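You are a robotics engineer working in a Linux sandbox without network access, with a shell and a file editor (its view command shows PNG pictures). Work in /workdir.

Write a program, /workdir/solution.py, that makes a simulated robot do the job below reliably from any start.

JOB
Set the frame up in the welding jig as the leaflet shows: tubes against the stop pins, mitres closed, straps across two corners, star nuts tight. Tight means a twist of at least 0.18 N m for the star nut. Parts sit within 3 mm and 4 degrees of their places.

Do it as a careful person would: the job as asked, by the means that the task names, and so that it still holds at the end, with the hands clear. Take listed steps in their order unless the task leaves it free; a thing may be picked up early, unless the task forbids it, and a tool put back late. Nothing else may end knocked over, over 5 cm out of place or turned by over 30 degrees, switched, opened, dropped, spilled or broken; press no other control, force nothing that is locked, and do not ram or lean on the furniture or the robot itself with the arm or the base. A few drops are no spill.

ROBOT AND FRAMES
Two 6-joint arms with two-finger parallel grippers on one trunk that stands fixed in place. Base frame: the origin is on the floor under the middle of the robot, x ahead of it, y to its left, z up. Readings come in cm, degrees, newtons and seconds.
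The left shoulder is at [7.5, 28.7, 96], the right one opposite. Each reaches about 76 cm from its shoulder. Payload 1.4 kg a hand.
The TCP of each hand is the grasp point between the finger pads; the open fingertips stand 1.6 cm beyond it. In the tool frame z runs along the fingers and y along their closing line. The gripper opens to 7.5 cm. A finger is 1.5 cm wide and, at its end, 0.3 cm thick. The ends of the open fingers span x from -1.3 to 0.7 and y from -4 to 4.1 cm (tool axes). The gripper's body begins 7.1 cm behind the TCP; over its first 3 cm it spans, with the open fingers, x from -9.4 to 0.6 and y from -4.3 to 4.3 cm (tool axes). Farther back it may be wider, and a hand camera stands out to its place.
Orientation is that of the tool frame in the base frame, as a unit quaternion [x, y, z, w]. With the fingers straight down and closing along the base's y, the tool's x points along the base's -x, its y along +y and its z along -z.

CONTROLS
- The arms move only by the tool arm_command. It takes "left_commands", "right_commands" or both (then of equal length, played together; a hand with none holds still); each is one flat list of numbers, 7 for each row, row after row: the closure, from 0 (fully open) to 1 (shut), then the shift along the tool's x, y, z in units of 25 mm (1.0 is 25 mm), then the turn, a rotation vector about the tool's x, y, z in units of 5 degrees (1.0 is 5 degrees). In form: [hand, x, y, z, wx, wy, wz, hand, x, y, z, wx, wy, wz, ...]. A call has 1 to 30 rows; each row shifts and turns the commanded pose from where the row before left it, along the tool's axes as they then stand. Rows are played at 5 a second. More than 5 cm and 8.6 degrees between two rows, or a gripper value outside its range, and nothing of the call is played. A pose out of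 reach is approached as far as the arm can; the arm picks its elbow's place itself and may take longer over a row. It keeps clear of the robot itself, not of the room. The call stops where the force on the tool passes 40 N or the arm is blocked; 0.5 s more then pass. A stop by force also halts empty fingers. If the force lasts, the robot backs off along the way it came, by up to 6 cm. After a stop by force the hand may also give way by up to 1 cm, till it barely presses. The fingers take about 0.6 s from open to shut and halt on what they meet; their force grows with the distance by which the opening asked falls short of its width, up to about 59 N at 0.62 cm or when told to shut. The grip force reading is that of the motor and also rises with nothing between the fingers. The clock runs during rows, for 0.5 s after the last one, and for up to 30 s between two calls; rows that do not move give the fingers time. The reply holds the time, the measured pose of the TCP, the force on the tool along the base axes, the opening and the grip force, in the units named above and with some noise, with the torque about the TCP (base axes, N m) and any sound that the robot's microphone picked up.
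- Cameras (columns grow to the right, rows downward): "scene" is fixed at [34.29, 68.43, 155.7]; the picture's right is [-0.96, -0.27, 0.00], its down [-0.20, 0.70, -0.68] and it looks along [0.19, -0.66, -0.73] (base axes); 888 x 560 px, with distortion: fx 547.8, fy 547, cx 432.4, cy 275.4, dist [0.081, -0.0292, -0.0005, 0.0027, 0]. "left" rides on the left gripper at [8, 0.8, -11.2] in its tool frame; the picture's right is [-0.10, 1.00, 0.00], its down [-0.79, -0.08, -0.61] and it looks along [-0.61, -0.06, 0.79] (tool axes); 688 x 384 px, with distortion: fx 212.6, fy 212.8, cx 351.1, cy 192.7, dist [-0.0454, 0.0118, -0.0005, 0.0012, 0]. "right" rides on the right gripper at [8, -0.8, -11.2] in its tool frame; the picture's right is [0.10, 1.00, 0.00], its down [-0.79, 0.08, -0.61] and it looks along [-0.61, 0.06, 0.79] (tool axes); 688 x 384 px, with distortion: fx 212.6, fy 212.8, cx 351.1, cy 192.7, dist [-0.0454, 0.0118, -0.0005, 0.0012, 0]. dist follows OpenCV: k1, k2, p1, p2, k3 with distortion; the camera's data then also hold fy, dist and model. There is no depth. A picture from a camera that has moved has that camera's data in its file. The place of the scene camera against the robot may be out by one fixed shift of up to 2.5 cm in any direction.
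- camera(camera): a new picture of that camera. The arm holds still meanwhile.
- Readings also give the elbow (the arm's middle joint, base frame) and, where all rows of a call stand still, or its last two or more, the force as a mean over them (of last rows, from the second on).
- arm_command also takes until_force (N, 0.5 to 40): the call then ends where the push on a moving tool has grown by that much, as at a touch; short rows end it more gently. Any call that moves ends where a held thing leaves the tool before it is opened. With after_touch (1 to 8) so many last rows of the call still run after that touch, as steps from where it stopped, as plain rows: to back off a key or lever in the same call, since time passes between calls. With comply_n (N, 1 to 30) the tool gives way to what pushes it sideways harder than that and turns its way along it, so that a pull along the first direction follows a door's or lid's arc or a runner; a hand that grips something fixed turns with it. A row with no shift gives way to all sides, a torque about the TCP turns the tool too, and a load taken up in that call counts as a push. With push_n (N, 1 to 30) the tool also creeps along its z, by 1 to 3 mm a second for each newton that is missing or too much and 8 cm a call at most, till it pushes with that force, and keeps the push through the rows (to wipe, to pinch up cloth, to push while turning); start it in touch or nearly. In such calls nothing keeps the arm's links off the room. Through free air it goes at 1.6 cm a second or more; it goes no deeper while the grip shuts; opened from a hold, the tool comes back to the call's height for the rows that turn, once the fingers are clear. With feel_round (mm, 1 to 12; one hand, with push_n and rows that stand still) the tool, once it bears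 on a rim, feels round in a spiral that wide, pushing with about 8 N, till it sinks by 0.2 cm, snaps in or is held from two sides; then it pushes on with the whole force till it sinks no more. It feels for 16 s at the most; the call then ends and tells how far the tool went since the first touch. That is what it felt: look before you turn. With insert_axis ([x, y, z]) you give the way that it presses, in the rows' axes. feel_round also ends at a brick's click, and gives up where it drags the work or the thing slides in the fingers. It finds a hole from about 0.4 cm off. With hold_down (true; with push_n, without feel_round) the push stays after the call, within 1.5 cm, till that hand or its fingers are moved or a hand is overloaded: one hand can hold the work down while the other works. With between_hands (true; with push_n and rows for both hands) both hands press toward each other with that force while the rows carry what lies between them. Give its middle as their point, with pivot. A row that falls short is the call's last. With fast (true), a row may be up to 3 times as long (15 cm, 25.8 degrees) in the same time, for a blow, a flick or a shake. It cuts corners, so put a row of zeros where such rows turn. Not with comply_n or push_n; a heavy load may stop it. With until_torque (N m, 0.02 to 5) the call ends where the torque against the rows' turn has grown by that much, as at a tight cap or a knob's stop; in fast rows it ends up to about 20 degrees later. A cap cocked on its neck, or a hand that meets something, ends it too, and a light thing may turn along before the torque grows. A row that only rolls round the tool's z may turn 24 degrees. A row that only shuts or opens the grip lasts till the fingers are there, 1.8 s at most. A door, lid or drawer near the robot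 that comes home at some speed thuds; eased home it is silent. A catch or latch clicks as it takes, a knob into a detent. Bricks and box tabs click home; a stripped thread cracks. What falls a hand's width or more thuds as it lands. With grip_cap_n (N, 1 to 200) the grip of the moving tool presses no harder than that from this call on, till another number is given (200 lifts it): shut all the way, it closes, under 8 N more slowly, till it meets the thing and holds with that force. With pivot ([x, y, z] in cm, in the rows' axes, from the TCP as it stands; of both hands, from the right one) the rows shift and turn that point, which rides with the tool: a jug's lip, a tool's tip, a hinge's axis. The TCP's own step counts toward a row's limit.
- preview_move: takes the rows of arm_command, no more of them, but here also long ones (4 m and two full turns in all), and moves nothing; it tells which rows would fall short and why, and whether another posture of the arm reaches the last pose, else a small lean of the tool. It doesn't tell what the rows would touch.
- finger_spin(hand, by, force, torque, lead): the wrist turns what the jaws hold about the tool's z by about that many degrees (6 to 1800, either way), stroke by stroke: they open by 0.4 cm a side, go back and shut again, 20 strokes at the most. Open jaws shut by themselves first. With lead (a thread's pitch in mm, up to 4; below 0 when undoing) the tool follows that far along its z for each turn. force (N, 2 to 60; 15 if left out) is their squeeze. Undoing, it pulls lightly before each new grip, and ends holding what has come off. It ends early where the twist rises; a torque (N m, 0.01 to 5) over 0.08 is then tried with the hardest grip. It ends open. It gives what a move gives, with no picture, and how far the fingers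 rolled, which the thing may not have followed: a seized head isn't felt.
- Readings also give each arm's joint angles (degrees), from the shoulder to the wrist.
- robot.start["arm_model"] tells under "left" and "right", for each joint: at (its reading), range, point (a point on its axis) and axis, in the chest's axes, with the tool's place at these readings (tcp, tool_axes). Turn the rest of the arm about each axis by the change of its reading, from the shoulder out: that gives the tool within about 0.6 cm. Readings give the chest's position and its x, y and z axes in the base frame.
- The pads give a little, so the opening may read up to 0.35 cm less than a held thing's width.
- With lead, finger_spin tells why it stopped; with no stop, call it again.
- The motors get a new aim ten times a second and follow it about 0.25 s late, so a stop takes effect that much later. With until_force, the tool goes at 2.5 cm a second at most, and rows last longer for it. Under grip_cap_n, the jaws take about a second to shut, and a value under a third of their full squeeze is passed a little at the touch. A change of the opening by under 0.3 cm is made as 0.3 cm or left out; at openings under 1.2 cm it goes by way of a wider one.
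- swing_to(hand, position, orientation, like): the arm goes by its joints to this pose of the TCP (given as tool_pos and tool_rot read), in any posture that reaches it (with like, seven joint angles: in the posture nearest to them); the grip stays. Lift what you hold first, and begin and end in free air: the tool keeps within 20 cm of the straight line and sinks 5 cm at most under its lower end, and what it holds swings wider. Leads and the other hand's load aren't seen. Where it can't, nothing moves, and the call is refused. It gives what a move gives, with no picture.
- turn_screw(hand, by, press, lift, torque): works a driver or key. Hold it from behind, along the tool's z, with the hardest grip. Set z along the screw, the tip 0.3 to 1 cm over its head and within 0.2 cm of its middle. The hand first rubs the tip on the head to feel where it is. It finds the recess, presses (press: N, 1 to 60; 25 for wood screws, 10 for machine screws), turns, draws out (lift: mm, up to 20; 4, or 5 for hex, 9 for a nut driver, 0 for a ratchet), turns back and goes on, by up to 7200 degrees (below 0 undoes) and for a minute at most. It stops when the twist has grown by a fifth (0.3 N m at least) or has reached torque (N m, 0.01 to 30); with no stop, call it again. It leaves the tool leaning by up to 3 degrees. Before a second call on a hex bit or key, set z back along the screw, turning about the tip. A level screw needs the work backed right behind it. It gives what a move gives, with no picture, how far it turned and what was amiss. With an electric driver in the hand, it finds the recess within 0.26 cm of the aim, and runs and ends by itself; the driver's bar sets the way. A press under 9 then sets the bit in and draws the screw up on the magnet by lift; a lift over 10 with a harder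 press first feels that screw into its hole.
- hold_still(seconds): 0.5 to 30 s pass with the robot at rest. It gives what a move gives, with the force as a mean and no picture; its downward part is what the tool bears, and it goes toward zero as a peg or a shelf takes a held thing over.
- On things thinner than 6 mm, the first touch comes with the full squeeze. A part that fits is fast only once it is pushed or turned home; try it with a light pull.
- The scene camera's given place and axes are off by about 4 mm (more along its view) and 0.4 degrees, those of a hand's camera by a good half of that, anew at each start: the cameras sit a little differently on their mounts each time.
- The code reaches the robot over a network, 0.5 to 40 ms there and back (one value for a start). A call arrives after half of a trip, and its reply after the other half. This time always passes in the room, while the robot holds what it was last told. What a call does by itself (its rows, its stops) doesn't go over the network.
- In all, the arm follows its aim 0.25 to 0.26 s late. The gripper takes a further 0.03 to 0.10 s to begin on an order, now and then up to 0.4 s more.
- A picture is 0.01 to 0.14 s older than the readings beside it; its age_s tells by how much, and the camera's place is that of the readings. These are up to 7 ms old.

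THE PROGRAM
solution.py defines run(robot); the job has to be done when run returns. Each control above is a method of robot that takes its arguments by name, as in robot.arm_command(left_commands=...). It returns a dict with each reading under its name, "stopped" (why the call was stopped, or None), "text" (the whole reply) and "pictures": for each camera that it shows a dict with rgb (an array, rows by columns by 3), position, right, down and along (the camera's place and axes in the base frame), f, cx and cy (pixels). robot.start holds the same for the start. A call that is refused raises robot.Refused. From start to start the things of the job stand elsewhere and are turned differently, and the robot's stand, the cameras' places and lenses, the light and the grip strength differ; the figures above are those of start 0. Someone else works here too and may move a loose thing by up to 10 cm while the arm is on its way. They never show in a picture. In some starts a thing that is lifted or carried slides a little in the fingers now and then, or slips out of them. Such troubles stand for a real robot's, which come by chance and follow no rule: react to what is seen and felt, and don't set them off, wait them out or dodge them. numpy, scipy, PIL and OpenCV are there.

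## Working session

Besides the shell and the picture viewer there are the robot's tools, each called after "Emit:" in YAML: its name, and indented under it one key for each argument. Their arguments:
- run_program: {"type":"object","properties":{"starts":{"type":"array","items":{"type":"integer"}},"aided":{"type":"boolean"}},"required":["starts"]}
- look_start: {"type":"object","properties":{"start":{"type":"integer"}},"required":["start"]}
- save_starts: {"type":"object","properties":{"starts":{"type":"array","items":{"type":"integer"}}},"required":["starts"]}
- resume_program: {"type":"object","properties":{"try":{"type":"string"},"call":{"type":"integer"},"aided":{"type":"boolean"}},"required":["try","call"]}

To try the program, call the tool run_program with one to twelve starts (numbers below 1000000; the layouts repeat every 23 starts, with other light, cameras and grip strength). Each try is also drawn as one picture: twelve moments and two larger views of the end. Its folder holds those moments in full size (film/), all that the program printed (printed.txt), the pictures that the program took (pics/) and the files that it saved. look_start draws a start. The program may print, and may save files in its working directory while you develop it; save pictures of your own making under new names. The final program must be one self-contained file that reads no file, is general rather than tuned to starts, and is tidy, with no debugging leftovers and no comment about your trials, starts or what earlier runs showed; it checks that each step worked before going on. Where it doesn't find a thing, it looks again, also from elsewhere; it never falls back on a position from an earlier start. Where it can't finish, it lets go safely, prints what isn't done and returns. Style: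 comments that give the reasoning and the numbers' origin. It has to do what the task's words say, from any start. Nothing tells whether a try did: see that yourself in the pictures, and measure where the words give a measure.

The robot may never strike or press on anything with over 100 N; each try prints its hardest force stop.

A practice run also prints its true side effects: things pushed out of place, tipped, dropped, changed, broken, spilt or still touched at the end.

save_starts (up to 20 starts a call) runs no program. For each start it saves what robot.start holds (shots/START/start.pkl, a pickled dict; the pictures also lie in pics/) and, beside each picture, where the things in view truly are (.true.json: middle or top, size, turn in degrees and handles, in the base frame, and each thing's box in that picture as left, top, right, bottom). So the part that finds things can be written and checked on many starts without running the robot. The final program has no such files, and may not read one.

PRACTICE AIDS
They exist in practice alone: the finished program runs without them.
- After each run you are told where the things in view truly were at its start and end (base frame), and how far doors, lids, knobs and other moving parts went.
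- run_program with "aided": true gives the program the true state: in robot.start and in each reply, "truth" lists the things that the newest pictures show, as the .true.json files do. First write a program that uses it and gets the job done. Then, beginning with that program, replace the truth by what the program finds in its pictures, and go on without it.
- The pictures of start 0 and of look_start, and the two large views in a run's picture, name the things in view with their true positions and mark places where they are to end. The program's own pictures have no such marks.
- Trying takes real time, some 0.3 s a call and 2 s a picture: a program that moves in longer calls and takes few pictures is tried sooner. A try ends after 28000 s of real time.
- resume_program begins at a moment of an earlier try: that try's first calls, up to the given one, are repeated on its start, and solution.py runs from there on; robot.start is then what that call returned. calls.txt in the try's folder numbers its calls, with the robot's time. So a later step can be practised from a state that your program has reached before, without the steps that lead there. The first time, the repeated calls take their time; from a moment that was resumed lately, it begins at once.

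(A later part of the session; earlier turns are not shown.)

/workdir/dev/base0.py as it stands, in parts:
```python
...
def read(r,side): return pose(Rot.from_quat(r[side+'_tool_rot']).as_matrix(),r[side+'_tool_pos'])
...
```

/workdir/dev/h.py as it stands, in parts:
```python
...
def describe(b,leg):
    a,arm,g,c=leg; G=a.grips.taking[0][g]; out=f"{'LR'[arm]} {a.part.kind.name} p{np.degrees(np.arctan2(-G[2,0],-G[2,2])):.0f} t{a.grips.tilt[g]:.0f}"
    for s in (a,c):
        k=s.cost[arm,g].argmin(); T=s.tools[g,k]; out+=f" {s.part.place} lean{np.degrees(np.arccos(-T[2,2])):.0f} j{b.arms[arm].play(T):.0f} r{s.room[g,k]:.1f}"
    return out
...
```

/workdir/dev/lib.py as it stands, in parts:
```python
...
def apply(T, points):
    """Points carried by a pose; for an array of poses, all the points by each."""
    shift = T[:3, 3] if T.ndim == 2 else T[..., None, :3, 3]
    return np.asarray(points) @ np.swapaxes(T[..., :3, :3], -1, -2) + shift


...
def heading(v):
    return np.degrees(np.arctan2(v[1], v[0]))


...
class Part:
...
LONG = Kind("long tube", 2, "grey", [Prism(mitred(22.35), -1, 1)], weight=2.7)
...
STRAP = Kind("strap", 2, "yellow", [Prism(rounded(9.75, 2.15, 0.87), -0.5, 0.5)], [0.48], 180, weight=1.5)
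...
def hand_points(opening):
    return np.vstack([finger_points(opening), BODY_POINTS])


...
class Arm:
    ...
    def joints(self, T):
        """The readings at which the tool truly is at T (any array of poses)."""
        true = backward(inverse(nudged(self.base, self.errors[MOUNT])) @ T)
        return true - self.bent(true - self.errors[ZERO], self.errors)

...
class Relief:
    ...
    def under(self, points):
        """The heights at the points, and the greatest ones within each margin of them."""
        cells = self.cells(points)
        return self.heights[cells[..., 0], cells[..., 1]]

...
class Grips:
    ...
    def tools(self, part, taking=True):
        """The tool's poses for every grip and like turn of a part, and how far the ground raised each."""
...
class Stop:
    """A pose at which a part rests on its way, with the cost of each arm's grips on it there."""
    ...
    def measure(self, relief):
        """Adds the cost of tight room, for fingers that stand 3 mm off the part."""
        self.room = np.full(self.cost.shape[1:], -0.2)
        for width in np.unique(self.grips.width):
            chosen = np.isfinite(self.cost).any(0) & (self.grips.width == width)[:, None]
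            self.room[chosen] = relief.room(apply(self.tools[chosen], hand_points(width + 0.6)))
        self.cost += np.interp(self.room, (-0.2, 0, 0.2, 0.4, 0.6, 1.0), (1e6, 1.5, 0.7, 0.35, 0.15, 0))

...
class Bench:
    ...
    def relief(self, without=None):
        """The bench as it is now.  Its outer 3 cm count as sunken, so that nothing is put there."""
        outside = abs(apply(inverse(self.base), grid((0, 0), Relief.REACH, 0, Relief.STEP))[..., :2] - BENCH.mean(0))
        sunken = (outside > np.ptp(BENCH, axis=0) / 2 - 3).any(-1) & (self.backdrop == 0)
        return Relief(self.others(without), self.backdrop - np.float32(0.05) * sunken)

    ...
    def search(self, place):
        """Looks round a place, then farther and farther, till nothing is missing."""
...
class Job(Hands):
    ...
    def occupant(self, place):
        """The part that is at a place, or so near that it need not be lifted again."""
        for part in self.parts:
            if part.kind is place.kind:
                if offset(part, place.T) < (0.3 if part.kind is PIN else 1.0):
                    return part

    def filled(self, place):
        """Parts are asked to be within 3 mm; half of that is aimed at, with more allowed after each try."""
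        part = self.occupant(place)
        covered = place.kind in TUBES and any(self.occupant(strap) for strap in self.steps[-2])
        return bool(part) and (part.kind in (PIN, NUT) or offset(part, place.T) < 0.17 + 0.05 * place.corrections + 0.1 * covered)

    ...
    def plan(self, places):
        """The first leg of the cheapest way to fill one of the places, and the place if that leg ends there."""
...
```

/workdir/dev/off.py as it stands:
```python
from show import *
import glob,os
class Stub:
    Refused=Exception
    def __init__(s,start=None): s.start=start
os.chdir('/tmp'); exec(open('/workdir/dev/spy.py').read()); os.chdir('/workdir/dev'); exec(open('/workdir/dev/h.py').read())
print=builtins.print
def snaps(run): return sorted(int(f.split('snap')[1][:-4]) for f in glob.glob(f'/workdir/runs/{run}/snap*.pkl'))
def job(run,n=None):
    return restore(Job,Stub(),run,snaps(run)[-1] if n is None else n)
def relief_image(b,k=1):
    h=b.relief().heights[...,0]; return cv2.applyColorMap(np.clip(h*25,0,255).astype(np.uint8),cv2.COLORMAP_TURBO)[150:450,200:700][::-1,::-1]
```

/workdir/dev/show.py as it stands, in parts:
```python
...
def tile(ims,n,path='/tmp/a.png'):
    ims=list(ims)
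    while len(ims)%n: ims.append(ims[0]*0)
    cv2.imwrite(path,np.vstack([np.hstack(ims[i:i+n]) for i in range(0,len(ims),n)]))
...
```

Emit:
run_program:
  starts: [46,47,48,49,50,51,52,53,54,55,56,57]
  aided: true

```text
start 46: the program ran to its end; ended at 1467 s after 674 calls; force stops 0; side effects: none; picture: runs/038_start46/film.png
truly, at the start (base frame, cm): red stop pin middle [66.7, -14.1, 76.2], turned -127.0 degrees; red stop pin middle [57.0, -28.5, 76.7], turned -88.0 degrees; red stop pin middle [57.2, -33.7, 76.7], turned -88.0 degrees; red stop pin middle [57.3, -38.9, 76.7], turned -88.0 degrees; long mitred tube middle [65.0, 29.0, 75.0], turned -100.0 degrees; long mitred tube middle [56.6, 32.1, 75.0], turned -87.0 degrees; short mitred tube middle [47.5, 34.6, 75.0], turned 63.0 degrees; short mitred tube middle [37.7, 22.4, 75.0], turned -64.0 degrees; corner strap middle [41.4, -21.3, 74.5], turned 174.0 degrees; corner strap middle [49.4, -19.0, 74.5], turned -93.0 degrees; star nut middle [37.6, -34.6, 75.0], turned 10.0 degrees; star nut middle [49.3, -28.7, 75.0], turned 119.0 degrees; stop pin holder middle [57.1, -31.1, 75.2], turned -88.0 degrees
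truly, at the end (base frame, cm): red stop pin middle [48.5, 13.0, 76.8], turned -123.0 degrees; red stop pin middle [43.5, 8.0, 76.8], turned -41.0 degrees; red stop pin middle [43.5, -7.0, 76.8], turned 103.0 degrees; red stop pin middle [53.5, 13.0, 76.8], turned 11.0 degrees; long mitred tube middle [56.3, 0.7, 77.6], turned 90.0 degrees; long mitred tube middle [45.7, 0.4, 77.6], turned -90.0 degrees; short mitred tube middle [50.7, 10.8, 77.6], turned -179.0 degrees; short mitred tube middle [50.9, -9.8, 77.6], turned 0.0 degrees; corner strap middle [48.5, 8.0, 79.1], turned 45.0 degrees; corner strap middle [49.4, -19.0, 74.5], turned -93.0 degrees; star nut middle [37.6, -34.6, 75.0], turned 10.0 degrees; star nut middle [49.3, -28.7, 75.0], turned 119.0 degrees; stop pin holder middle [57.0, -31.0, 75.2], turned -88.0 degrees
! the short tube is not where it should be
! no way was found to bring a strap to its place
! no way was found to bring a strap to its place
! no way was found to bring a strap to its place
! no way was found to bring a strap to its place
! no way was found to bring a strap to its place
! no way was found to bring a strap to its place
! no way was found to bring a short tube to its place
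END [674 1467s cpu131] troubles 8 undone 4 ['left tube', 'right strap']

start 47: the program ran to its end; ended at 853 s after 410 calls; force stops 0; side effects: none; picture: runs/038_start47/film.png
truly, at the start (base frame, cm): red stop pin middle [55.7, -13.8, 75.2], turned -1.0 degrees; red stop pin middle [59.6, -24.7, 76.7], turned -89.0 degrees; red stop pin middle [59.7, -29.8, 76.7], turned -89.0 degrees; red stop pin middle [50.9, -40.3, 76.2], turned 140.0 degrees; long mitred tube middle [65.3, 36.1, 75.0], turned 82.0 degrees; long mitred tube middle [59.4, 36.8, 75.0], turned -94.0 degrees; short mitred tube middle [46.2, 49.3, 75.0], turned -7.0 degrees; short mitred tube middle [39.4, 25.3, 75.0], turned -178.0 degrees; corner strap middle [39.1, -12.5, 74.5], turned -115.0 degrees; corner strap middle [45.9, -20.5, 74.5], turned -85.0 degrees; star nut middle [35.2, -28.8, 75.0], turned 136.0 degrees; star nut middle [44.6, -29.7, 75.0], turned 123.0 degrees
truly, at the end (base frame, cm): red stop pin middle [48.5, 18.0, 76.8], turned -45.0 degrees; red stop pin middle [53.5, 18.0, 76.8], turned -32.0 degrees; red stop pin middle [43.5, 13.0, 76.8], turned -89.0 degrees; long mitred tube middle [56.3, 5.6, 77.6], turned 90.0 degrees; long mitred tube middle [45.8, 5.5, 77.6], turned -90.0 degrees; short mitred tube middle [50.9, -4.8, 77.6], turned 0.0 degrees; short mitred tube middle [51.0, 15.8, 77.6], turned -180.0 degrees; corner strap middle [48.5, 13.0, 79.1], turned -135.0 degrees; corner strap middle [45.9, -20.5, 74.5], turned -85.0 degrees; star nut middle [35.2, -28.8, 75.0], turned 136.0 degrees; star nut middle [44.6, -29.7, 75.0], turned 123.0 degrees
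! the left arm cannot reach there
! no way was found to bring a strap to its place
! no way was found to bring a strap to its place
! no way was found to bring a strap to its place
! no way was found to bring a strap to its place
! no way was found to bring a strap to its place
! no way was found to bring a strap to its place
! no way was found to bring a strap to its place
END [410 853s cpu109] troubles 8 undone 3 ['right strap', 'left star nut']

start 48: the program ran to its end; ended at 1334 s after 601 calls; force stops 0; side effects: none; picture: runs/038_start48/film.png
truly, at the start (base frame, cm): red stop pin middle [62.2, -0.5, 76.2], turned 4.0 degrees; red stop pin middle [59.8, -14.5, 75.2], turned 85.0 degrees; red stop pin middle [56.1, -24.8, 76.2], turned 24.0 degrees; red stop pin middle [48.8, -33.1, 76.2], turned -124.0 degrees; long mitred tube middle [60.5, 48.5, 75.0], turned -62.0 degrees; long mitred tube middle [50.6, 48.9, 75.0], turned 96.0 degrees; short mitred tube middle [39.6, 53.3, 75.0], turned -117.0 degrees; short mitred tube middle [44.9, 33.1, 75.0], turned 3.0 degrees; corner strap middle [38.0, -5.7, 74.5], turned 94.0 degrees; corner strap middle [45.2, -10.5, 74.5], turned -97.0 degrees; star nut middle [37.4, -24.6, 75.0], turned -89.0 degrees; star nut middle [35.4, -14.9, 75.0], turned -140.0 degrees; stop pin holder middle [52.6, -11.0, 75.2], turned -93.0 degrees; large gear wheel middle [47.5, -77.2, 74.8], turned -90.0 degrees
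truly, at the end (base frame, cm): red stop pin middle [48.5, 28.0, 76.8], turned 19.0 degrees; red stop pin middle [43.5, 28.0, 76.8], turned -34.0 degrees; red stop pin middle [38.5, 8.0, 76.8], turned 175.0 degrees; long mitred tube middle [51.3, 15.5, 77.6], turned 90.0 degrees; long mitred tube middle [40.8, 15.5, 77.6], turned -90.0 degrees; short mitred tube middle [46.0, 25.7, 77.6], turned -180.0 degrees; short mitred tube middle [46.0, 5.3, 77.6], turned 0.0 degrees; corner strap middle [43.6, 22.9, 79.1], turned -135.0 degrees; corner strap middle [48.4, 8.0, 79.1], turned 45.0 degrees; star nut middle [48.5, 8.0, 80.6], turned 84.0 degrees; large gear wheel middle [47.5, -77.2, 74.8], turned -90.0 degrees
END [601 1334s cpu96] troubles 0 undone 0 []

start 49: the simulator could not run this start; take another

start 50: the program ran to its end; ended at 1467 s after 625 calls; force stops 0; side effects: none; picture: runs/038_start50/film.png
truly, at the start (base frame, cm): red stop pin middle [65.0, -9.2, 76.2], turned 59.0 degrees; red stop pin middle [60.8, -17.0, 75.2], turned -94.0 degrees; red stop pin middle [60.5, -26.9, 76.2], turned -123.0 degrees; red stop pin middle [63.2, -35.3, 76.2], turned 156.0 degrees; long mitred tube middle [66.7, 42.9, 75.0], turned -113.0 degrees; long mitred tube middle [52.1, 39.3, 75.0], turned -88.0 degrees; short mitred tube middle [37.1, 41.8, 75.0], turned -109.0 degrees; short mitred tube middle [37.3, 32.0, 75.0], turned -5.0 degrees; corner strap middle [33.8, -13.8, 74.5], turned -75.0 degrees; corner strap middle [43.1, -10.9, 74.5], turned -57.0 degrees; star nut middle [37.7, -32.6, 75.0], turned -130.0 degrees; star nut middle [42.6, -20.4, 75.0], turned 94.0 degrees; stop pin holder middle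 [53.5, -18.1, 75.2], turned -90.0 degrees
truly, at the end (base frame, cm): red stop pin middle [43.5, 23.0, 76.8], turned -93.0 degrees; red stop pin middle [48.5, 23.0, 76.8], turned 130.0 degrees; red stop pin middle [38.5, 3.0, 76.8], turned -122.0 degrees; red stop pin middle [38.5, 18.0, 76.8], turned -128.0 degrees; long mitred tube middle [51.4, 10.4, 77.6], turned 90.0 degrees; long mitred tube middle [40.8, 10.6, 77.6], turned -90.0 degrees; short mitred tube middle [46.1, 20.7, 77.6], turned -180.0 degrees; short mitred tube middle [45.9, 0.3, 77.6], turned 1.0 degrees; corner strap middle [43.5, 18.0, 79.1], turned -135.0 degrees; corner strap middle [48.5, 2.9, 79.1], turned -135.0 degrees; star nut middle [43.5, 18.0, 80.6], turned -166.0 degrees; star nut middle [48.5, 3.0, 80.6], turned -115.0 degrees
! the stop pin is not where it should be
END [625 1467s cpu117] troubles 1 undone 0 []

start 51: the program ran to its end; ended at 842 s after 393 calls; force stops 0; side effects: none; picture: runs/038_start51/film.png
truly, at the start (base frame, cm): red stop pin middle [61.4, -6.4, 76.2], turned 154.0 degrees; red stop pin middle [61.7, -13.4, 76.2], turned -83.0 degrees; red stop pin middle [60.9, -20.4, 76.2], turned 123.0 degrees; red stop pin middle [55.0, -36.9, 76.2], turned -38.0 degrees; long mitred tube middle [59.1, 36.9, 75.0], turned -117.0 degrees; long mitred tube middle [49.6, 42.1, 75.0], turned -89.0 degrees; short mitred tube middle [32.4, 49.1, 75.0], turned 58.0 degrees; short mitred tube middle [39.9, 35.4, 75.0], turned -87.0 degrees; corner strap middle [32.0, -2.9, 74.5], turned -110.0 degrees; corner strap middle [39.0, -15.1, 74.5], turned -94.0 degrees; star nut middle [46.1, -32.1, 75.0], turned -121.0 degrees;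 star nut middle [44.2, -20.6, 75.0], turned -6.0 degrees
truly, at the end (base frame, cm): red stop pin middle [48.5, 23.0, 76.8], turned -133.0 degrees; red stop pin middle [43.5, 23.0, 76.8], turned -97.0 degrees; red stop pin middle [38.5, 18.0, 76.8], turned 93.0 degrees; red stop pin middle [38.5, 3.0, 76.8], turned -114.0 degrees; long mitred tube middle [40.8, 10.5, 77.6], turned -90.0 degrees; long mitred tube middle [50.8, 34.0, 76.3], turned -83.0 degrees; short mitred tube middle [32.4, 49.1, 75.0], turned 58.0 degrees; short mitred tube middle [46.1, 20.7, 77.6], turned 180.0 degrees; corner strap middle [32.0, -2.9, 74.5], turned -110.0 degrees; corner strap middle [39.0, -15.1, 74.5], turned -94.0 degrees; star nut middle [46.1, -32.1, 75.0], turned -121.0 degrees; star nut middle [44.2, -20.6, 75.0], turned -6.0 degrees
! the left arm was stopped in row 8 (left hand): the held thing left the tool; the commanded pose is now the m
! no way was found to bring a long tube to its place
! no way was found to bring a long tube to its place
! no way was found to bring a long tube to its place
! no way was found to bring a long tube to its place
! no way was found to bring a long tube to its place
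! no way was found to bring a long tube to its place
! no way was found to bring a long tube to its place
END [393 842s cpu111] troubles 8 undone 6 ['far tube', 'right tube']

start 52: the simulator could not run this start; take another

start 53: the program did not end by itself; ended at 146 s after 56 calls; force stops 0; side effects: none; picture: runs/038_start53/film.png
truly, at the start (base frame, cm): red stop pin middle [57.5, 3.8, 76.2], turned -141.0 degrees; red stop pin middle [70.5, -4.0, 76.2], turned -48.0 degrees; red stop pin middle [53.8, -9.5, 76.2], turned -91.0 degrees; red stop pin middle [51.9, -20.3, 76.2], turned -54.0 degrees; long mitred tube middle [63.3, 48.2, 75.0], turned -69.0 degrees; long mitred tube middle [52.7, 52.8, 75.0], turned -90.0 degrees; short mitred tube middle [40.4, 57.4, 75.0], turned -123.0 degrees; short mitred tube middle [35.8, 43.5, 75.0], turned 27.0 degrees; corner strap middle [43.9, 0.0, 74.5], turned 58.0 degrees; corner strap middle [51.3, 1.8, 74.5], turned -90.0 degrees; star nut middle [43.7, -23.2, 75.0], turned -139.0 degrees; star nut middle [45.4, -16.2, 75.0], turned -47.0 degrees
truly, at the end (base frame, cm): red stop pin middle [57.5, 3.8, 76.2], turned -141.0 degrees; red stop pin middle [70.5, -4.0, 76.2], turned -48.0 degrees; red stop pin middle [43.5, 13.0, 76.8], turned -46.0 degrees; red stop pin middle [51.9, -20.3, 76.2], turned -54.0 degrees; long mitred tube middle [63.3, 48.2, 75.0], turned -69.0 degrees; long mitred tube middle [52.7, 52.8, 75.0], turned -90.0 degrees; short mitred tube middle [40.4, 57.4, 75.0], turned -123.0 degrees; short mitred tube middle [35.8, 43.5, 75.0], turned 27.0 degrees; corner strap middle [43.9, 0.0, 74.5], turned 58.0 degrees; corner strap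 middle [51.3, 1.8, 74.5], turned -90.0 degrees; star nut middle [43.7, -23.2, 75.0], turned -139.0 degrees; star nut middle [45.4, -16.2, 75.0], turned -47.0 degrees; stop pin holder middle [58.5, -8.2, 75.2], turned -90.0 degrees; welding jig leaflet middle [82.1, 23.6, 87.3], turned -83.0 degrees

start 54: the simulator could not run this start; take another

start 55: the program ran to its end; ended at 1511 s after 652 calls; force stops 0; side effects: none; picture: runs/038_start55/film.png
truly, at the start (base frame, cm): red stop pin middle [63.3, 11.2, 76.2], turned -65.0 degrees; red stop pin middle [53.5, -5.5, 76.7], turned -90.0 degrees; red stop pin middle [45.7, -15.6, 76.2], turned -108.0 degrees; red stop pin middle [69.4, -15.9, 76.2], turned -55.0 degrees; long mitred tube middle [66.2, 49.6, 75.0], turned -81.0 degrees; long mitred tube middle [54.5, 54.3, 75.0], turned -74.0 degrees; short mitred tube middle [42.6, 56.4, 75.0], turned -108.0 degrees; short mitred tube middle [43.3, 38.4, 75.0], turned -166.0 degrees; corner strap middle [37.2, -5.4, 74.5], turned -118.0 degrees; corner strap middle [44.9, -0.2, 74.5], turned -91.0 degrees; star nut middle [46.4, -9.5, 75.0], turned 29.0 degrees; star nut middle [44.4, -27.1, 75.0], turned 49.0 degrees
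truly, at the end (base frame, cm): red stop pin middle [38.5, 28.0, 76.8], turned -41.0 degrees; red stop pin middle [48.5, 33.0, 76.8], turned -47.0 degrees; red stop pin middle [38.5, 13.0, 76.8], turned 57.0 degrees; red stop pin middle [43.5, 33.0, 76.8], turned -59.0 degrees; long mitred tube middle [51.2, 20.6, 77.6], turned 90.0 degrees; long mitred tube middle [40.8, 20.6, 77.6], turned -90.0 degrees; short mitred tube middle [45.9, 30.7, 77.6], turned -180.0 degrees; short mitred tube middle [45.9, 10.3, 77.6], turned 0.0 degrees; corner strap middle [43.5, 27.9, 79.1], turned 45.0 degrees; corner strap middle [48.5, 13.0, 79.1], turned 45.0 degrees; star nut middle [43.5, 28.0, 80.6], turned -39.0 degrees; star nut middle [48.5, 13.0, 80.6], turned 91.0 degrees; large gear wheel middle [47.5, -72.2, 74.8], turned -90.0 degrees; long gear shaft middle [56.5, -72.8, 78.3], turned -90.0 degrees
! the left arm was stopped in row 5 (left hand): the held thing left the tool; the commanded pose is now the m
! the left arm was stopped in row 5 (left hand): the held thing left the tool; the commanded pose is now the m
END [652 1511s cpu117] troubles 2 undone 0 []

start 56: the program ran to its end; ended at 1360 s after 560 calls; force stops 0; side effects: none; picture: runs/038_start56/film.png
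truly, at the start (base frame, cm): red stop pin middle [54.0, -5.9, 76.2], turned -158.0 degrees; red stop pin middle [62.2, -11.7, 76.2], turned 108.0 degrees; red stop pin middle [47.0, -13.9, 76.2], turned -56.0 degrees; red stop pin middle [68.6, -20.1, 76.2], turned -103.0 degrees; long mitred tube middle [67.4, 38.9, 75.0], turned 77.0 degrees; long mitred tube middle [57.4, 41.5, 75.0], turned -106.0 degrees; short mitred tube middle [48.0, 46.2, 75.0], turned 77.0 degrees; short mitred tube middle [34.7, 31.6, 75.0], turned -2.0 degrees; corner strap middle [38.0, -19.5, 74.5], turned -145.0 degrees; corner strap middle [35.0, -3.7, 74.5], turned -86.0 degrees; star nut middle [37.3, -33.0, 75.0], turned 53.0 degrees; star nut middle [44.8, -33.4, 75.0], turned -165.0 degrees; stop pin holder middle [53.5, -18.1, 75.2], turned -90.0 degrees
truly, at the end (base frame, cm): red stop pin middle [38.5, 18.0, 76.8], turned 157.0 degrees; red stop pin middle [48.5, 23.0, 76.8], turned 103.0 degrees; red stop pin middle [38.5, 3.0, 76.8], turned -56.0 degrees; red stop pin middle [43.5, 23.0, 76.8], turned -103.0 degrees; long mitred tube middle [51.3, 10.5, 77.6], turned 90.0 degrees; long mitred tube middle [40.8, 10.6, 77.6], turned -90.0 degrees; short mitred tube middle [46.0, 20.8, 77.6], turned 180.0 degrees; short mitred tube middle [45.9, 0.3, 77.6], turned 0.0 degrees; corner strap middle [43.5, 18.1, 79.1], turned 45.0 degrees; corner strap middle [48.5, 3.1, 79.1], turned -135.0 degrees; star nut middle [43.5, 18.0, 80.6], turned -28.0 degrees; star nut middle [48.5, 3.0, 80.6], turned 141.0 degrees
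! the right arm was stopped in row 13 (right hand): the held thing left the tool; the commanded pose is now th
END [560 1360s cpu104] troubles 1 undone 0 []

start 57: the program ran to its end; ended at 1130 s after 478 calls; force stops 0; side effects: none; picture: runs/038_start57/film.png
truly, at the start (base frame, cm): red stop pin middle [59.4, 9.4, 76.2], turned 171.0 degrees; red stop pin middle [62.9, 0.2, 76.2], turned -164.0 degrees; red stop pin middle [48.5, -5.7, 76.7], turned -90.0 degrees; red stop pin middle [58.2, -7.8, 76.2], turned -78.0 degrees; long mitred tube middle [59.6, 54.1, 75.0], turned 155.0 degrees; long mitred tube middle [45.4, 52.0, 75.0], turned -92.0 degrees; short mitred tube middle [30.9, 61.6, 75.0], turned 170.0 degrees; short mitred tube middle [35.6, 48.6, 75.0], turned -62.0 degrees; corner strap middle [30.0, 8.2, 74.5], turned 27.0 degrees; corner strap middle [40.9, 0.0, 74.5], turned -99.0 degrees; star nut middle [28.9, -6.3, 75.0], turned -148.0 degrees; star nut middle [42.0, -10.7, 75.0], turned 4.0 degrees; large gear wheel middle [42.5, -67.2, 74.8], turned -90.0 degrees; long gear shaft middle [51.5, -67.8, 78.3], turned -90.0 degrees; stop pin holder middle [48.5, -3.1, 75.2], turned -90.0 degrees
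truly, at the end (base frame, cm): red stop pin middle [43.5, 38.0, 76.8], turned -162.0 degrees; red stop pin middle [38.5, 38.0, 76.8], turned -133.0 degrees; red stop pin middle [33.5, 18.0, 76.8], turned -60.0 degrees; red stop pin middle [33.5, 33.0, 76.8], turned -17.0 degrees; long mitred tube middle [46.3, 25.6, 77.6], turned 90.0 degrees; long mitred tube middle [35.7, 25.6, 77.6], turned -90.0 degrees; short mitred tube middle [41.0, 35.7, 77.6], turned -180.0 degrees; short mitred tube middle [41.0, 15.3, 77.6], turned 0.0 degrees; corner strap middle [38.6, 33.0, 79.1], turned -135.0 degrees; corner strap middle [43.5, 18.0, 79.1], turned 45.0 degrees; star nut middle [38.5, 33.0, 80.6], turned -153.0 degrees; star nut middle [43.5, 18.0, 80.6], turned 169.0 degrees; large gear wheel middle [42.5, -67.2, 74.8], turned -90.0 degrees; long gear shaft middle [51.5, -67.8, 78.3], turned -90.0 degrees; large gear wheel middle [42.5, -76.7, 74.8], turned -90.0 degrees; short gear shaft middle [51.5, -73.0, 77.5], turned -90.0 degrees
END [478 1130s cpu83] troubles 0 undone 0 []
```

```bash
cd /workdir/runs; ls -d 038*; ls 038_start53; cat 038_start53/printed.txt | tail; tail -12 038_start53/dbg.txt | cut -c1-250; tail -3 038_start53/calls.txt | cut -c1-200; free -m
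```

```text
038_start46
038_start47
038_start48
038_start49
038_start50
038_start51
038_start52
038_start53
038_start54
038_start55
038_start56
038_start57
calls.txt
dbg.txt
film
film.png
pics
printed.txt
snap39.pkl
snap56.pkl
solution.py
   sight stop pin [-0.08  0.    0.    0.    0.   -0.  ] 0.04 0.45 0.37 68
   at grip [ 0.02 -0.    0.02 -0.21  0.15  0.03]
   gripped [ 0.02  0.02  0.04 -0.17  0.11 -0.03] 2.4 53.1
   lifted [ 0.03 -0.05 -0.05 -0.02  0.02 -0.1 ]
   inspect [-0.08  0.   -0.01 -0.03 -0.32  0.02] 0.47 0.5 42 2.4
       true-belief [ 0.11  0.04 -0.03] tilt 0 vs 0
   inspect [-0.08  0.02 -0.   -0.13 -0.32  0.08] 0.48 0.49 43 2.4
       true-belief [ 0.05 -0.08  0.05] tilt 0 vs 0
   [50] above tip [0.03 0.02 2.55] rot [ 0.06 -0.17 -0.01] F [-1.7 -1.6 -1.9] M [-0.01 -0.02 -0.03] open 2.4 
   [51] peck tip [-0.06  0.13  1.1 ] rot [0.18 0.19 0.19] F [-0.4 -0.1 -1.4] M [ 0.01 -0.02 -0.01] open 2.4 
   [52] seat tip [-0.11  0.12  0.02] rot [0.28 0.14 0.16] F [ 0.2  1.1 -0.5] M [-0.03 -0.02  0.01] open 2.4 
   sight stop pin [ 0.05 -0.11 -0.    0.   -0.    0.  ] -0.01 0.7 0.67 51
54 143.9 s arm_command
55 145.8 s arm_command
56 145.8 s camera
               total        used        free      shared  buff/cache   available
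Mem:            3984         313        3728          13         133        3671
Swap:              0           0           0
```

```bash
cd /workdir/dev; cat > q3.py <<'E'
from off import *
import sys
ims=[]
for run,kind in (('038_start46',STRAP),('038_start47',STRAP),('038_start51',LONG)):
    n=[int(l.split('[')[1].split()[0]) for l in open(f'/workdir/runs/{run}/dbg.txt') if l.startswith('RECOVER')][-3]
    b=job(run,n); ims.append(relief_image(b))
    for p in b.parts:
        if p.kind is kind and p not in [b.occupant(x) for x in b.places]:
            s=Stop(b.arms,p,[],True); n=np.isfinite(s.cost).sum((1,2)); s.measure(b.relief(p))
            ok=(s.cost<1e5); print(run,p.place,p.T[:3,2],heading(p.T[:3,0]),'reachable',n,'with room',ok.sum((1,2)),s.cost.min())
tile(ims,2)
E
python3 q3.py
```

```text
038_start46 [ -1.59 -19.49   0.5 ] [ 0. -0.  1.] 87.03915114224317 reachable [  7 246] with room [  0 182] 0.1495503302509429
038_start47 [ -5.06 -25.99   0.5 ] [ 0. -0.  1.] 95.53848516735029 reachable [ 12 298] with room [  2 262] 0.1493764415135911
038_start51 [23.37 -2.28  1.  ] [ 0. -0.  1.] 85.1658089787331 reachable [0 2] with room [0 0] 1000003.8480231898
```

View /tmp/a.png

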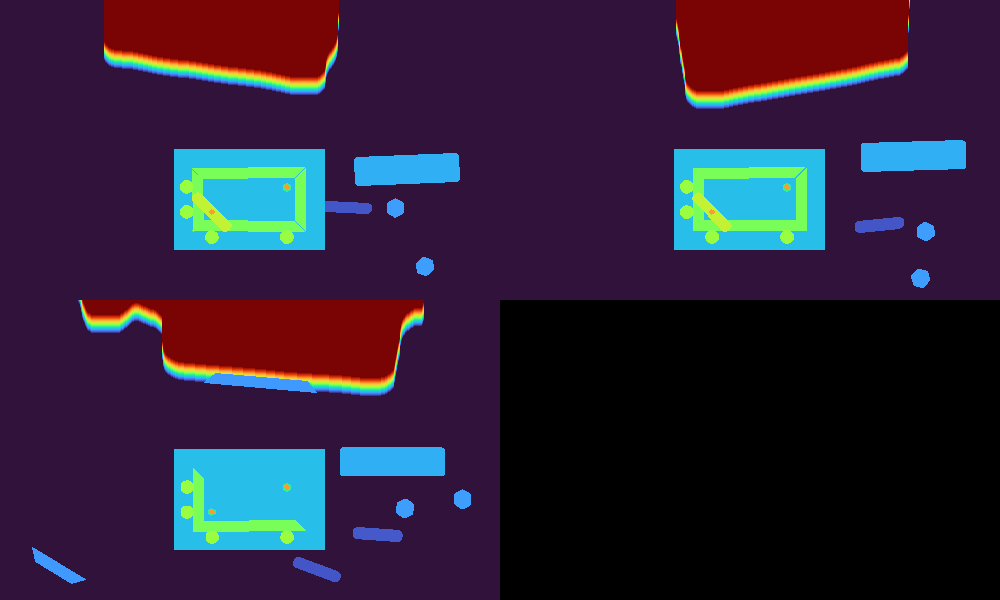

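```bash
cd /workdir/dev; cat > q4.py <<'E'
from off import *
import sys,resource,faulthandler
faulthandler.dump_traceback_later(60,exit=True)
b=job('038_start53',56); t=time.time()
leg,place=b.plan([x for x in b.steps[0] if not b.filled(x)]); print(describe(b,leg),place and place.name,round(time.time()-t,1),resource.getrusage(0).ru_maxrss/1e3)
E
(ulimit -v 3000000; python3 q4.py 2>&1 | tail -8)
cat > q5.py <<'E'
from off import *
for run in ('038_start46','038_start47'):
    n=[int(l.split('[')[1].split()[0]) for l in open(f'/workdir/runs/{run}/dbg.txt') if l.startswith('RECOVER')][-3]
    b=job(run,n); pl=b.steps[-2][1]; rel=b.relief()
    s=Stop(b.arms,Part(STRAP,pl.T),[],last=True); G=s.grips
    print(run,[a.base[:3,3] for a in b.arms])
    for a,arm in enumerate(b.arms):
        play=arm.play(s.tools.reshape(-1,4,4)).reshape(s.tools.shape[:2])
        for g,k in np.argwhere((play>-3)&(G.tilt==0)[:,None]&(G.middle[:,0]==0)[:,None]):
            T=s.tools[g,k]; P=apply(T,hand_points(2.75)); h=rel.under(P)[:,0]; w=(P[:,2]-h).argmin()
            print('LR'[a],g,k,'lean',round(np.degrees(np.arccos(-T[2,2]))),'toward',round(heading(T[:3,2])),'play',round(float(play[g,k]),1),arm.joints(T).round(0),'worst',hand_points(2.75)[w],P[w],h[w])
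E
python3 q5.py
```

```text
L stop pin p55 t0 [  0.75 -40.79   3.2 ] lean55 j7 r2.2 [ 2.5 12.5  3.8] lean55 j14 r2.2 stop pin at (2.5, 12.5) 2.5 469.84
038_start46 [array([-45.07,  31.84,  22.  ]), array([-46.  , -27.59,  22.  ])]
R 38 0 lean 20 toward 45 play 10.8 [ 24.  59.  57.  47.  -9. -22.] worst [ 0.6  -1.73  1.2 ] [ 3.33 -9.12  5.13] 4.601626
R 45 0 lean 30 toward 45 play 23.1 [ 23.  49.  77.  27. -13. -22.] worst [ 0.6  -1.78  0.8 ] [ 3.3  -9.23  5.44] 4.601626
R 52 0 lean 40 toward 45 play 35.0 [ 22.  44.  92.   8. -16. -21.] worst [ 0.6  -1.78  0.8 ] [ 3.34 -9.19  5.36] 4.601626
R 59 0 lean 50 toward 45 play 45.9 [ 20.  41. 104. -11. -20. -19.] worst [ 0.6  -1.78  0.8 ] [ 3.39 -9.13  5.26] 4.601626
038_start47 [array([-44.35,  27.51,  21.99]), array([-44.93, -38.74,  21.99])]
R 38 0 lean 20 toward 45 play 10.3 [ 30.  59.  56.  41.  -6. -13.] worst [ 0.6  -1.84  0.4 ] [ 3.22 -9.39  5.88] 4.604384
R 45 0 lean 30 toward 45 play 23.0 [ 29.  49.  77.  20.  -9. -12.] worst [ 0.6  -1.84  0.4 ] [ 3.2  -9.41  5.79] 4.604384
R 52 0 lean 40 toward 45 play 35.4 [ 29.  43.  93.   1. -12. -12.] worst [ 0.6  -1.84  0.4 ] [ 3.19 -9.41  5.67] 4.604384
R 59 0 lean 50 toward 45 play 46.7 [ 28.  40. 105. -19. -14. -10.] worst [ 0.6  -1.84  0.4 ] [ 3.21 -9.39  5.52] 4.604384
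```

```bash
cd /workdir/runs; ls -la --time-style=full-iso 038_start53 038_start52 038_start49 038_start54| cut -c20-120; grep -n -A22 "held thing left" 038_start51/dbg.txt | cut -c1-200 | head -60
```

```text
 agent   4096 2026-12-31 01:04:41.071937327 +0000 .
 agent   4096 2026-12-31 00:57:06.527920714 +0000 ..
 agent  12288 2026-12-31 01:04:40.759937316 +0000 .link
 agent   5879 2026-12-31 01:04:41.067937327 +0000 dbg.txt
 agent   4096 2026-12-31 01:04:40.747937315 +0000 pics
 agent    111 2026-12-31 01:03:01.815933700 +0000 printed.txt
 agent 931479 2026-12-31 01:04:10.421295767 +0000 snap111.pkl
 agent 931430 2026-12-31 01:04:41.077881830 +0000 snap129.pkl
 agent 931404 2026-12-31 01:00:16.554355237 +0000 snap40.pkl
 agent 931356 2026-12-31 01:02:52.000379832 +0000 snap58.pkl
 agent 931472 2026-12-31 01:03:01.825517096 +0000 snap65.pkl
 agent 931528 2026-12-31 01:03:25.576543910 +0000 snap79.pkl
 agent 108072 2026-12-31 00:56:50.499620479 +0000 solution.py



 agent   4096 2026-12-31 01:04:32.051936998 +0000 .
 agent   4096 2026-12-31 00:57:06.527920714 +0000 ..
 agent   4096 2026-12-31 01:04:28.855936881 +0000 .link
 agent   4134 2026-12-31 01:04:32.051936998 +0000 dbg.txt
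 agent   4096 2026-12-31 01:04:28.855936881 +0000 pics
 agent     41 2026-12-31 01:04:10.579936213 +0000 printed.txt
 agent 931491 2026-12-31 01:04:32.059936998 +0000 snap100.pkl
 agent 931372 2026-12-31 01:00:35.022904546 +0000 snap39.pkl
 agent 931324 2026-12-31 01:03:47.414599059 +0000 snap84.pkl
 agent 931099 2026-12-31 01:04:10.586224737 +0000 snap89.pkl
 agent 108072 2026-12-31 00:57:06.086858060 +0000 solution.py



 agent    4096 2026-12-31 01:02:57.927933557 +0000 .
 agent    4096 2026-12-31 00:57:06.527920714 +0000 ..
 agent    1119 1970-01-01 00:00:00.000000000 +0000 calls.txt
 agent    2309 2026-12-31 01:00:38.319928455 +0000 dbg.txt
 agent    4096 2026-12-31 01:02:57.859933555 +0000 film
 agent 1639585 1970-01-01 00:00:00.000000000 +0000 film.png
 agent    4096 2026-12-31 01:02:47.843933189 +0000 pics
 agent       0 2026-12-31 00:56:38.451290517 +0000 printed.txt
 agent  931388 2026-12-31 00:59:43.890541884 +0000 snap39.pkl
 agent  931340 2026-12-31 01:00:38.336735409 +0000 snap56.pkl
 agent  108072 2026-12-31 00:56:38.112994367 +0000 solution.py



 agent   4096 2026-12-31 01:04:37.003937179 +0000 .
 agent   4096 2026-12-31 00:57:06.527920714 +0000 ..
 agent   4096 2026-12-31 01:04:36.711937168 +0000 .link
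 agent   5719 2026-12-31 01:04:36.999937178 +0000 dbg.txt
 agent   4096 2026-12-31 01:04:36.707937168 +0000 pics
 agent     41 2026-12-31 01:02:49.495933249 +0000 printed.txt
 agent 931456 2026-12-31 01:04:37.007937179 +0000 snap119.pkl
 agent 931388 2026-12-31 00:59:47.280382092 +0000 snap39.pkl
 agent 931339 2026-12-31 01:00:38.017872708 +0000 snap57.pkl
 agent 931113 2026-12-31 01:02:49.509350580 +0000 snap59.pkl
 agent 931505 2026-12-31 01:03:03.259933752 +0000 snap68.pkl
 agent 108072 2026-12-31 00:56:37.355606872 +0000 solution.py
132:Trouble: the left arm was stopped in row 8 (left hand): the held thing left the tool; the commanded pose is now the measured one
133-RECOVER [247 494s cpu88]
134-   review long tube [13.05 26.48  1.  ] [-0.02 -0.03  0.   -0.   -0.    0.  ] 0.94 139
135-   review stop pin [-7.53  7.49  3.8 ] [ 0.01  0.02  0.    0.    0.   -0.  ] 0.83 52
136-   review stop pin [ 2.45 12.48  3.8 ] [ 0.04  0.07 -0.   -0.    0.    0.  ] 0.81 148
137-   review stop pin [-2.54 12.46  3.8 ] [-0.01  0.05  0.   -0.    0.    0.  ] 0.8 75
138-   review short tube [ 0.05 10.2   3.6 ] [-0.03 -0.    0.   -0.    0.    0.05] 0.94 131
139-   found long tube [23.37 -2.28  1.  ] [ 0. -0.  1.] 0.52
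140-   picked out; missing [] [259 522s cpu93]
141-LEG [259 522s cpu95] L long tube p0 t-9 [13.03 26.46  1.  ] lean9 j8 r2.2 [-1.67 -5.88  3.6 ] lean0 j16 r1.0 None
142-   sight long tube [ 0.17  0.09  0.   -0.   -0.   -0.02] 0.04 0.89 0.64 79
143-   at grip [-0.01 -0.02 -0.05 -0.1  -0.25  0.15]
144-   gripped [-0.14 -0.09 -0.07 -0.16  0.1   0.1 ] 1.98 54.9
145-   lifted [ 0.01 -0.1   0.17  0.07  0.25 -0.05]
146-   inspect [ 0.01 -0.03 -0.13 -0.02 -0.16  0.18] 0.44 0.7 22 1.98
147-       true-belief [-0.4   0.05  0.13] tilt 9 vs 9 yaw 0.1
148-   inspect [ 0.   -0.03 -0.16 -0.01 -0.29  0.2 ] 0.44 0.77 22 1.98
149-       true-belief [-0.01 -0.14  0.15] tilt 0 vs 1 yaw -0.1
150-   [272] low tip [-0.08  0.08  0.15] rot [0.09 0.17 0.  ] F [ 1.  -0.4 -3.1] M [-0.16  0.11 -0.05] open 1.98 
151-   [273] seat tip [-0.12  0.13 -0.12] rot [ 0.2  -0.05  0.34] F [-1.5  1.6 -2. ] M [-0.14  0.11  0.  ] open 1.98 
152-   sight long tube [-0.08  0.01  0.   -0.    0.    0.63] 0.01 0.96 0.96 80
153-LEG [277 562s cpu97] R long tube p10 t0 [-1.87 -5.74  3.6 ] lean10 j17 r0.6 [-5.25  0.    3.6 ] lean10 j9 r1.0 near tube
154-   sight long tube [ 0.01  0.06  0.    0.   -0.   -0.12] 0.02 0.9 0.83 94
```

View /tmp/a.png

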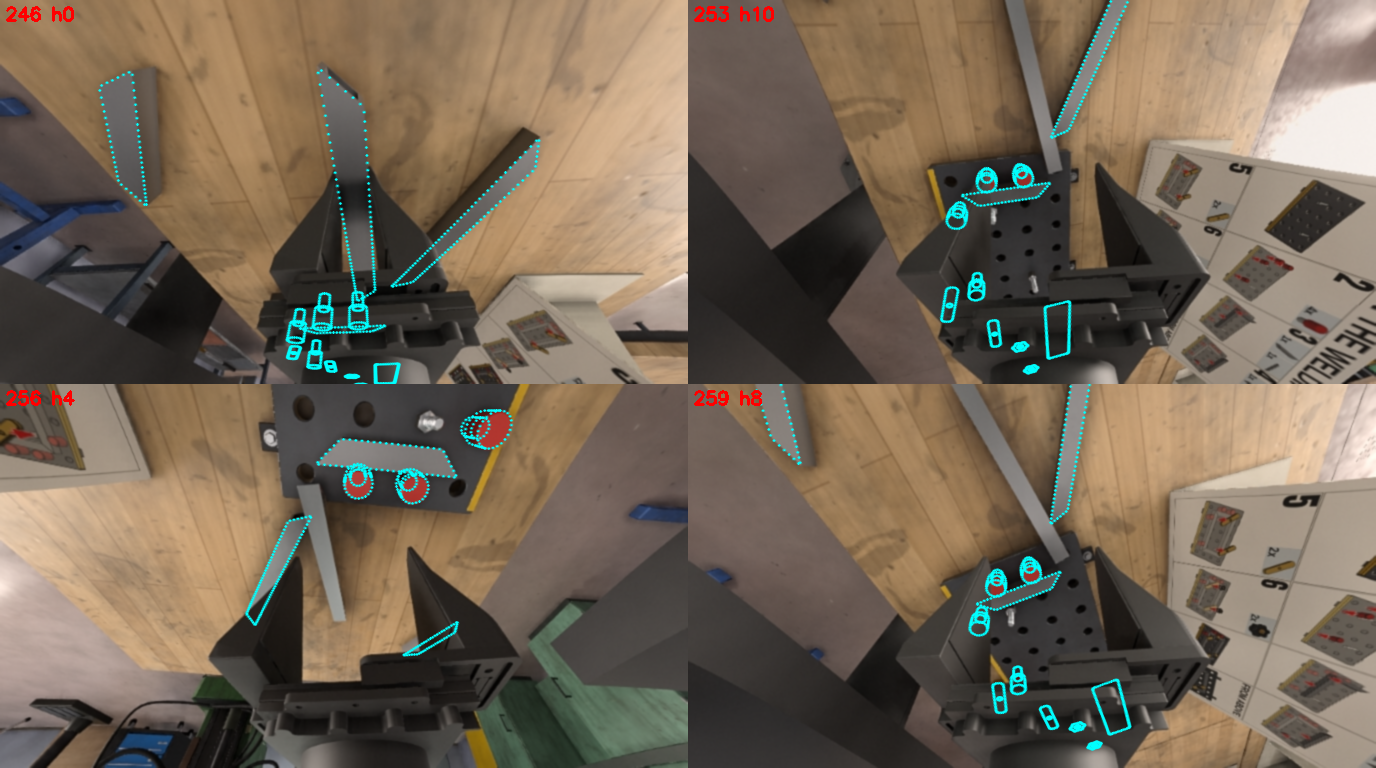

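```bash
cd /workdir/runs; python3 - <<'E'
import glob,re
for f in sorted(glob.glob('03[4-8]*/dbg.txt')):
    L=open(f).read().split('\n'); leg=''
    for i,l in enumerate(L):
        if l.startswith('LEG'): leg=l
        if l.startswith('Trouble') and ('left the tool' in l or 'stand' in l):
            fo=[x.strip() for x in L[i:i+40] if x.strip().startswith('found')][:1]
            print(f[:11],re.sub(r'\[\d+ \d+s cpu\d+\] | (lean|j|r)[-\d.]+','',leg)[4:95],'|',re.search(r'row \d+|stand \S+',l).group(),'|',fo)
E
```

```text
036_start23 R long tube p40 t0 [-14.23  -1.63   1.  ] [-5.25  0.    3.6 ] near tube | row 3 | []
036_start28 R stop pin p25 t0 [ 15.   -30.94   3.2 ] [ -7.5  -12.5    3.76] None | row 4 | []
036_start35 L stop pin p35 t0 [ 12.95 -10.07   3.25] [ 2.5 12.5  3.8] stop pin at (2.5, 12.5) | row 5 | []
038_start49 R stop pin p30 t0 [ 16.19 -26.04   3.2 ] [-7.5  7.5  3.8] stop pin at (-7.5, 7.5) | row 8 | ['found stop pin [ 17.76 -22.07   1.19] [ 0.69 -0.73  0.  ] 0.7']
038_start51 L long tube p0 t0 [ 3.54 31.66  1.  ] [-5.25  0.    3.6 ] near tube | row 8 | ['found long tube [23.37 -2.28  1.  ] [ 0. -0.  1.] 0.52']
038_start55 L stop pin p35 t0 [17.3  -9.29  3.21] [-2.5 12.5  3.8] stop pin at (-2.5, 12.5) | row 5 | ['found stop pin [20.85 -4.37  1.24] [0.56 0.83 0.  ] 0.67']
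038_start55 L long tube p0 t0 [-13.21   7.51   1.  ] [-5.25  0.    3.6 ] near tube | row 5 | ['found long tube [-13.46   7.41   1.  ] [-0.  0.  1.] 0.94']
038_start56 R strap p0 t0 [ -8.05 -30.05   0.5 ] [ -6.09 -20.22   0.5 ] None | row 13 | ['found strap [ -6.25 -20.43   0.5 ] [ 0. -0.  1.] 0.89']
```

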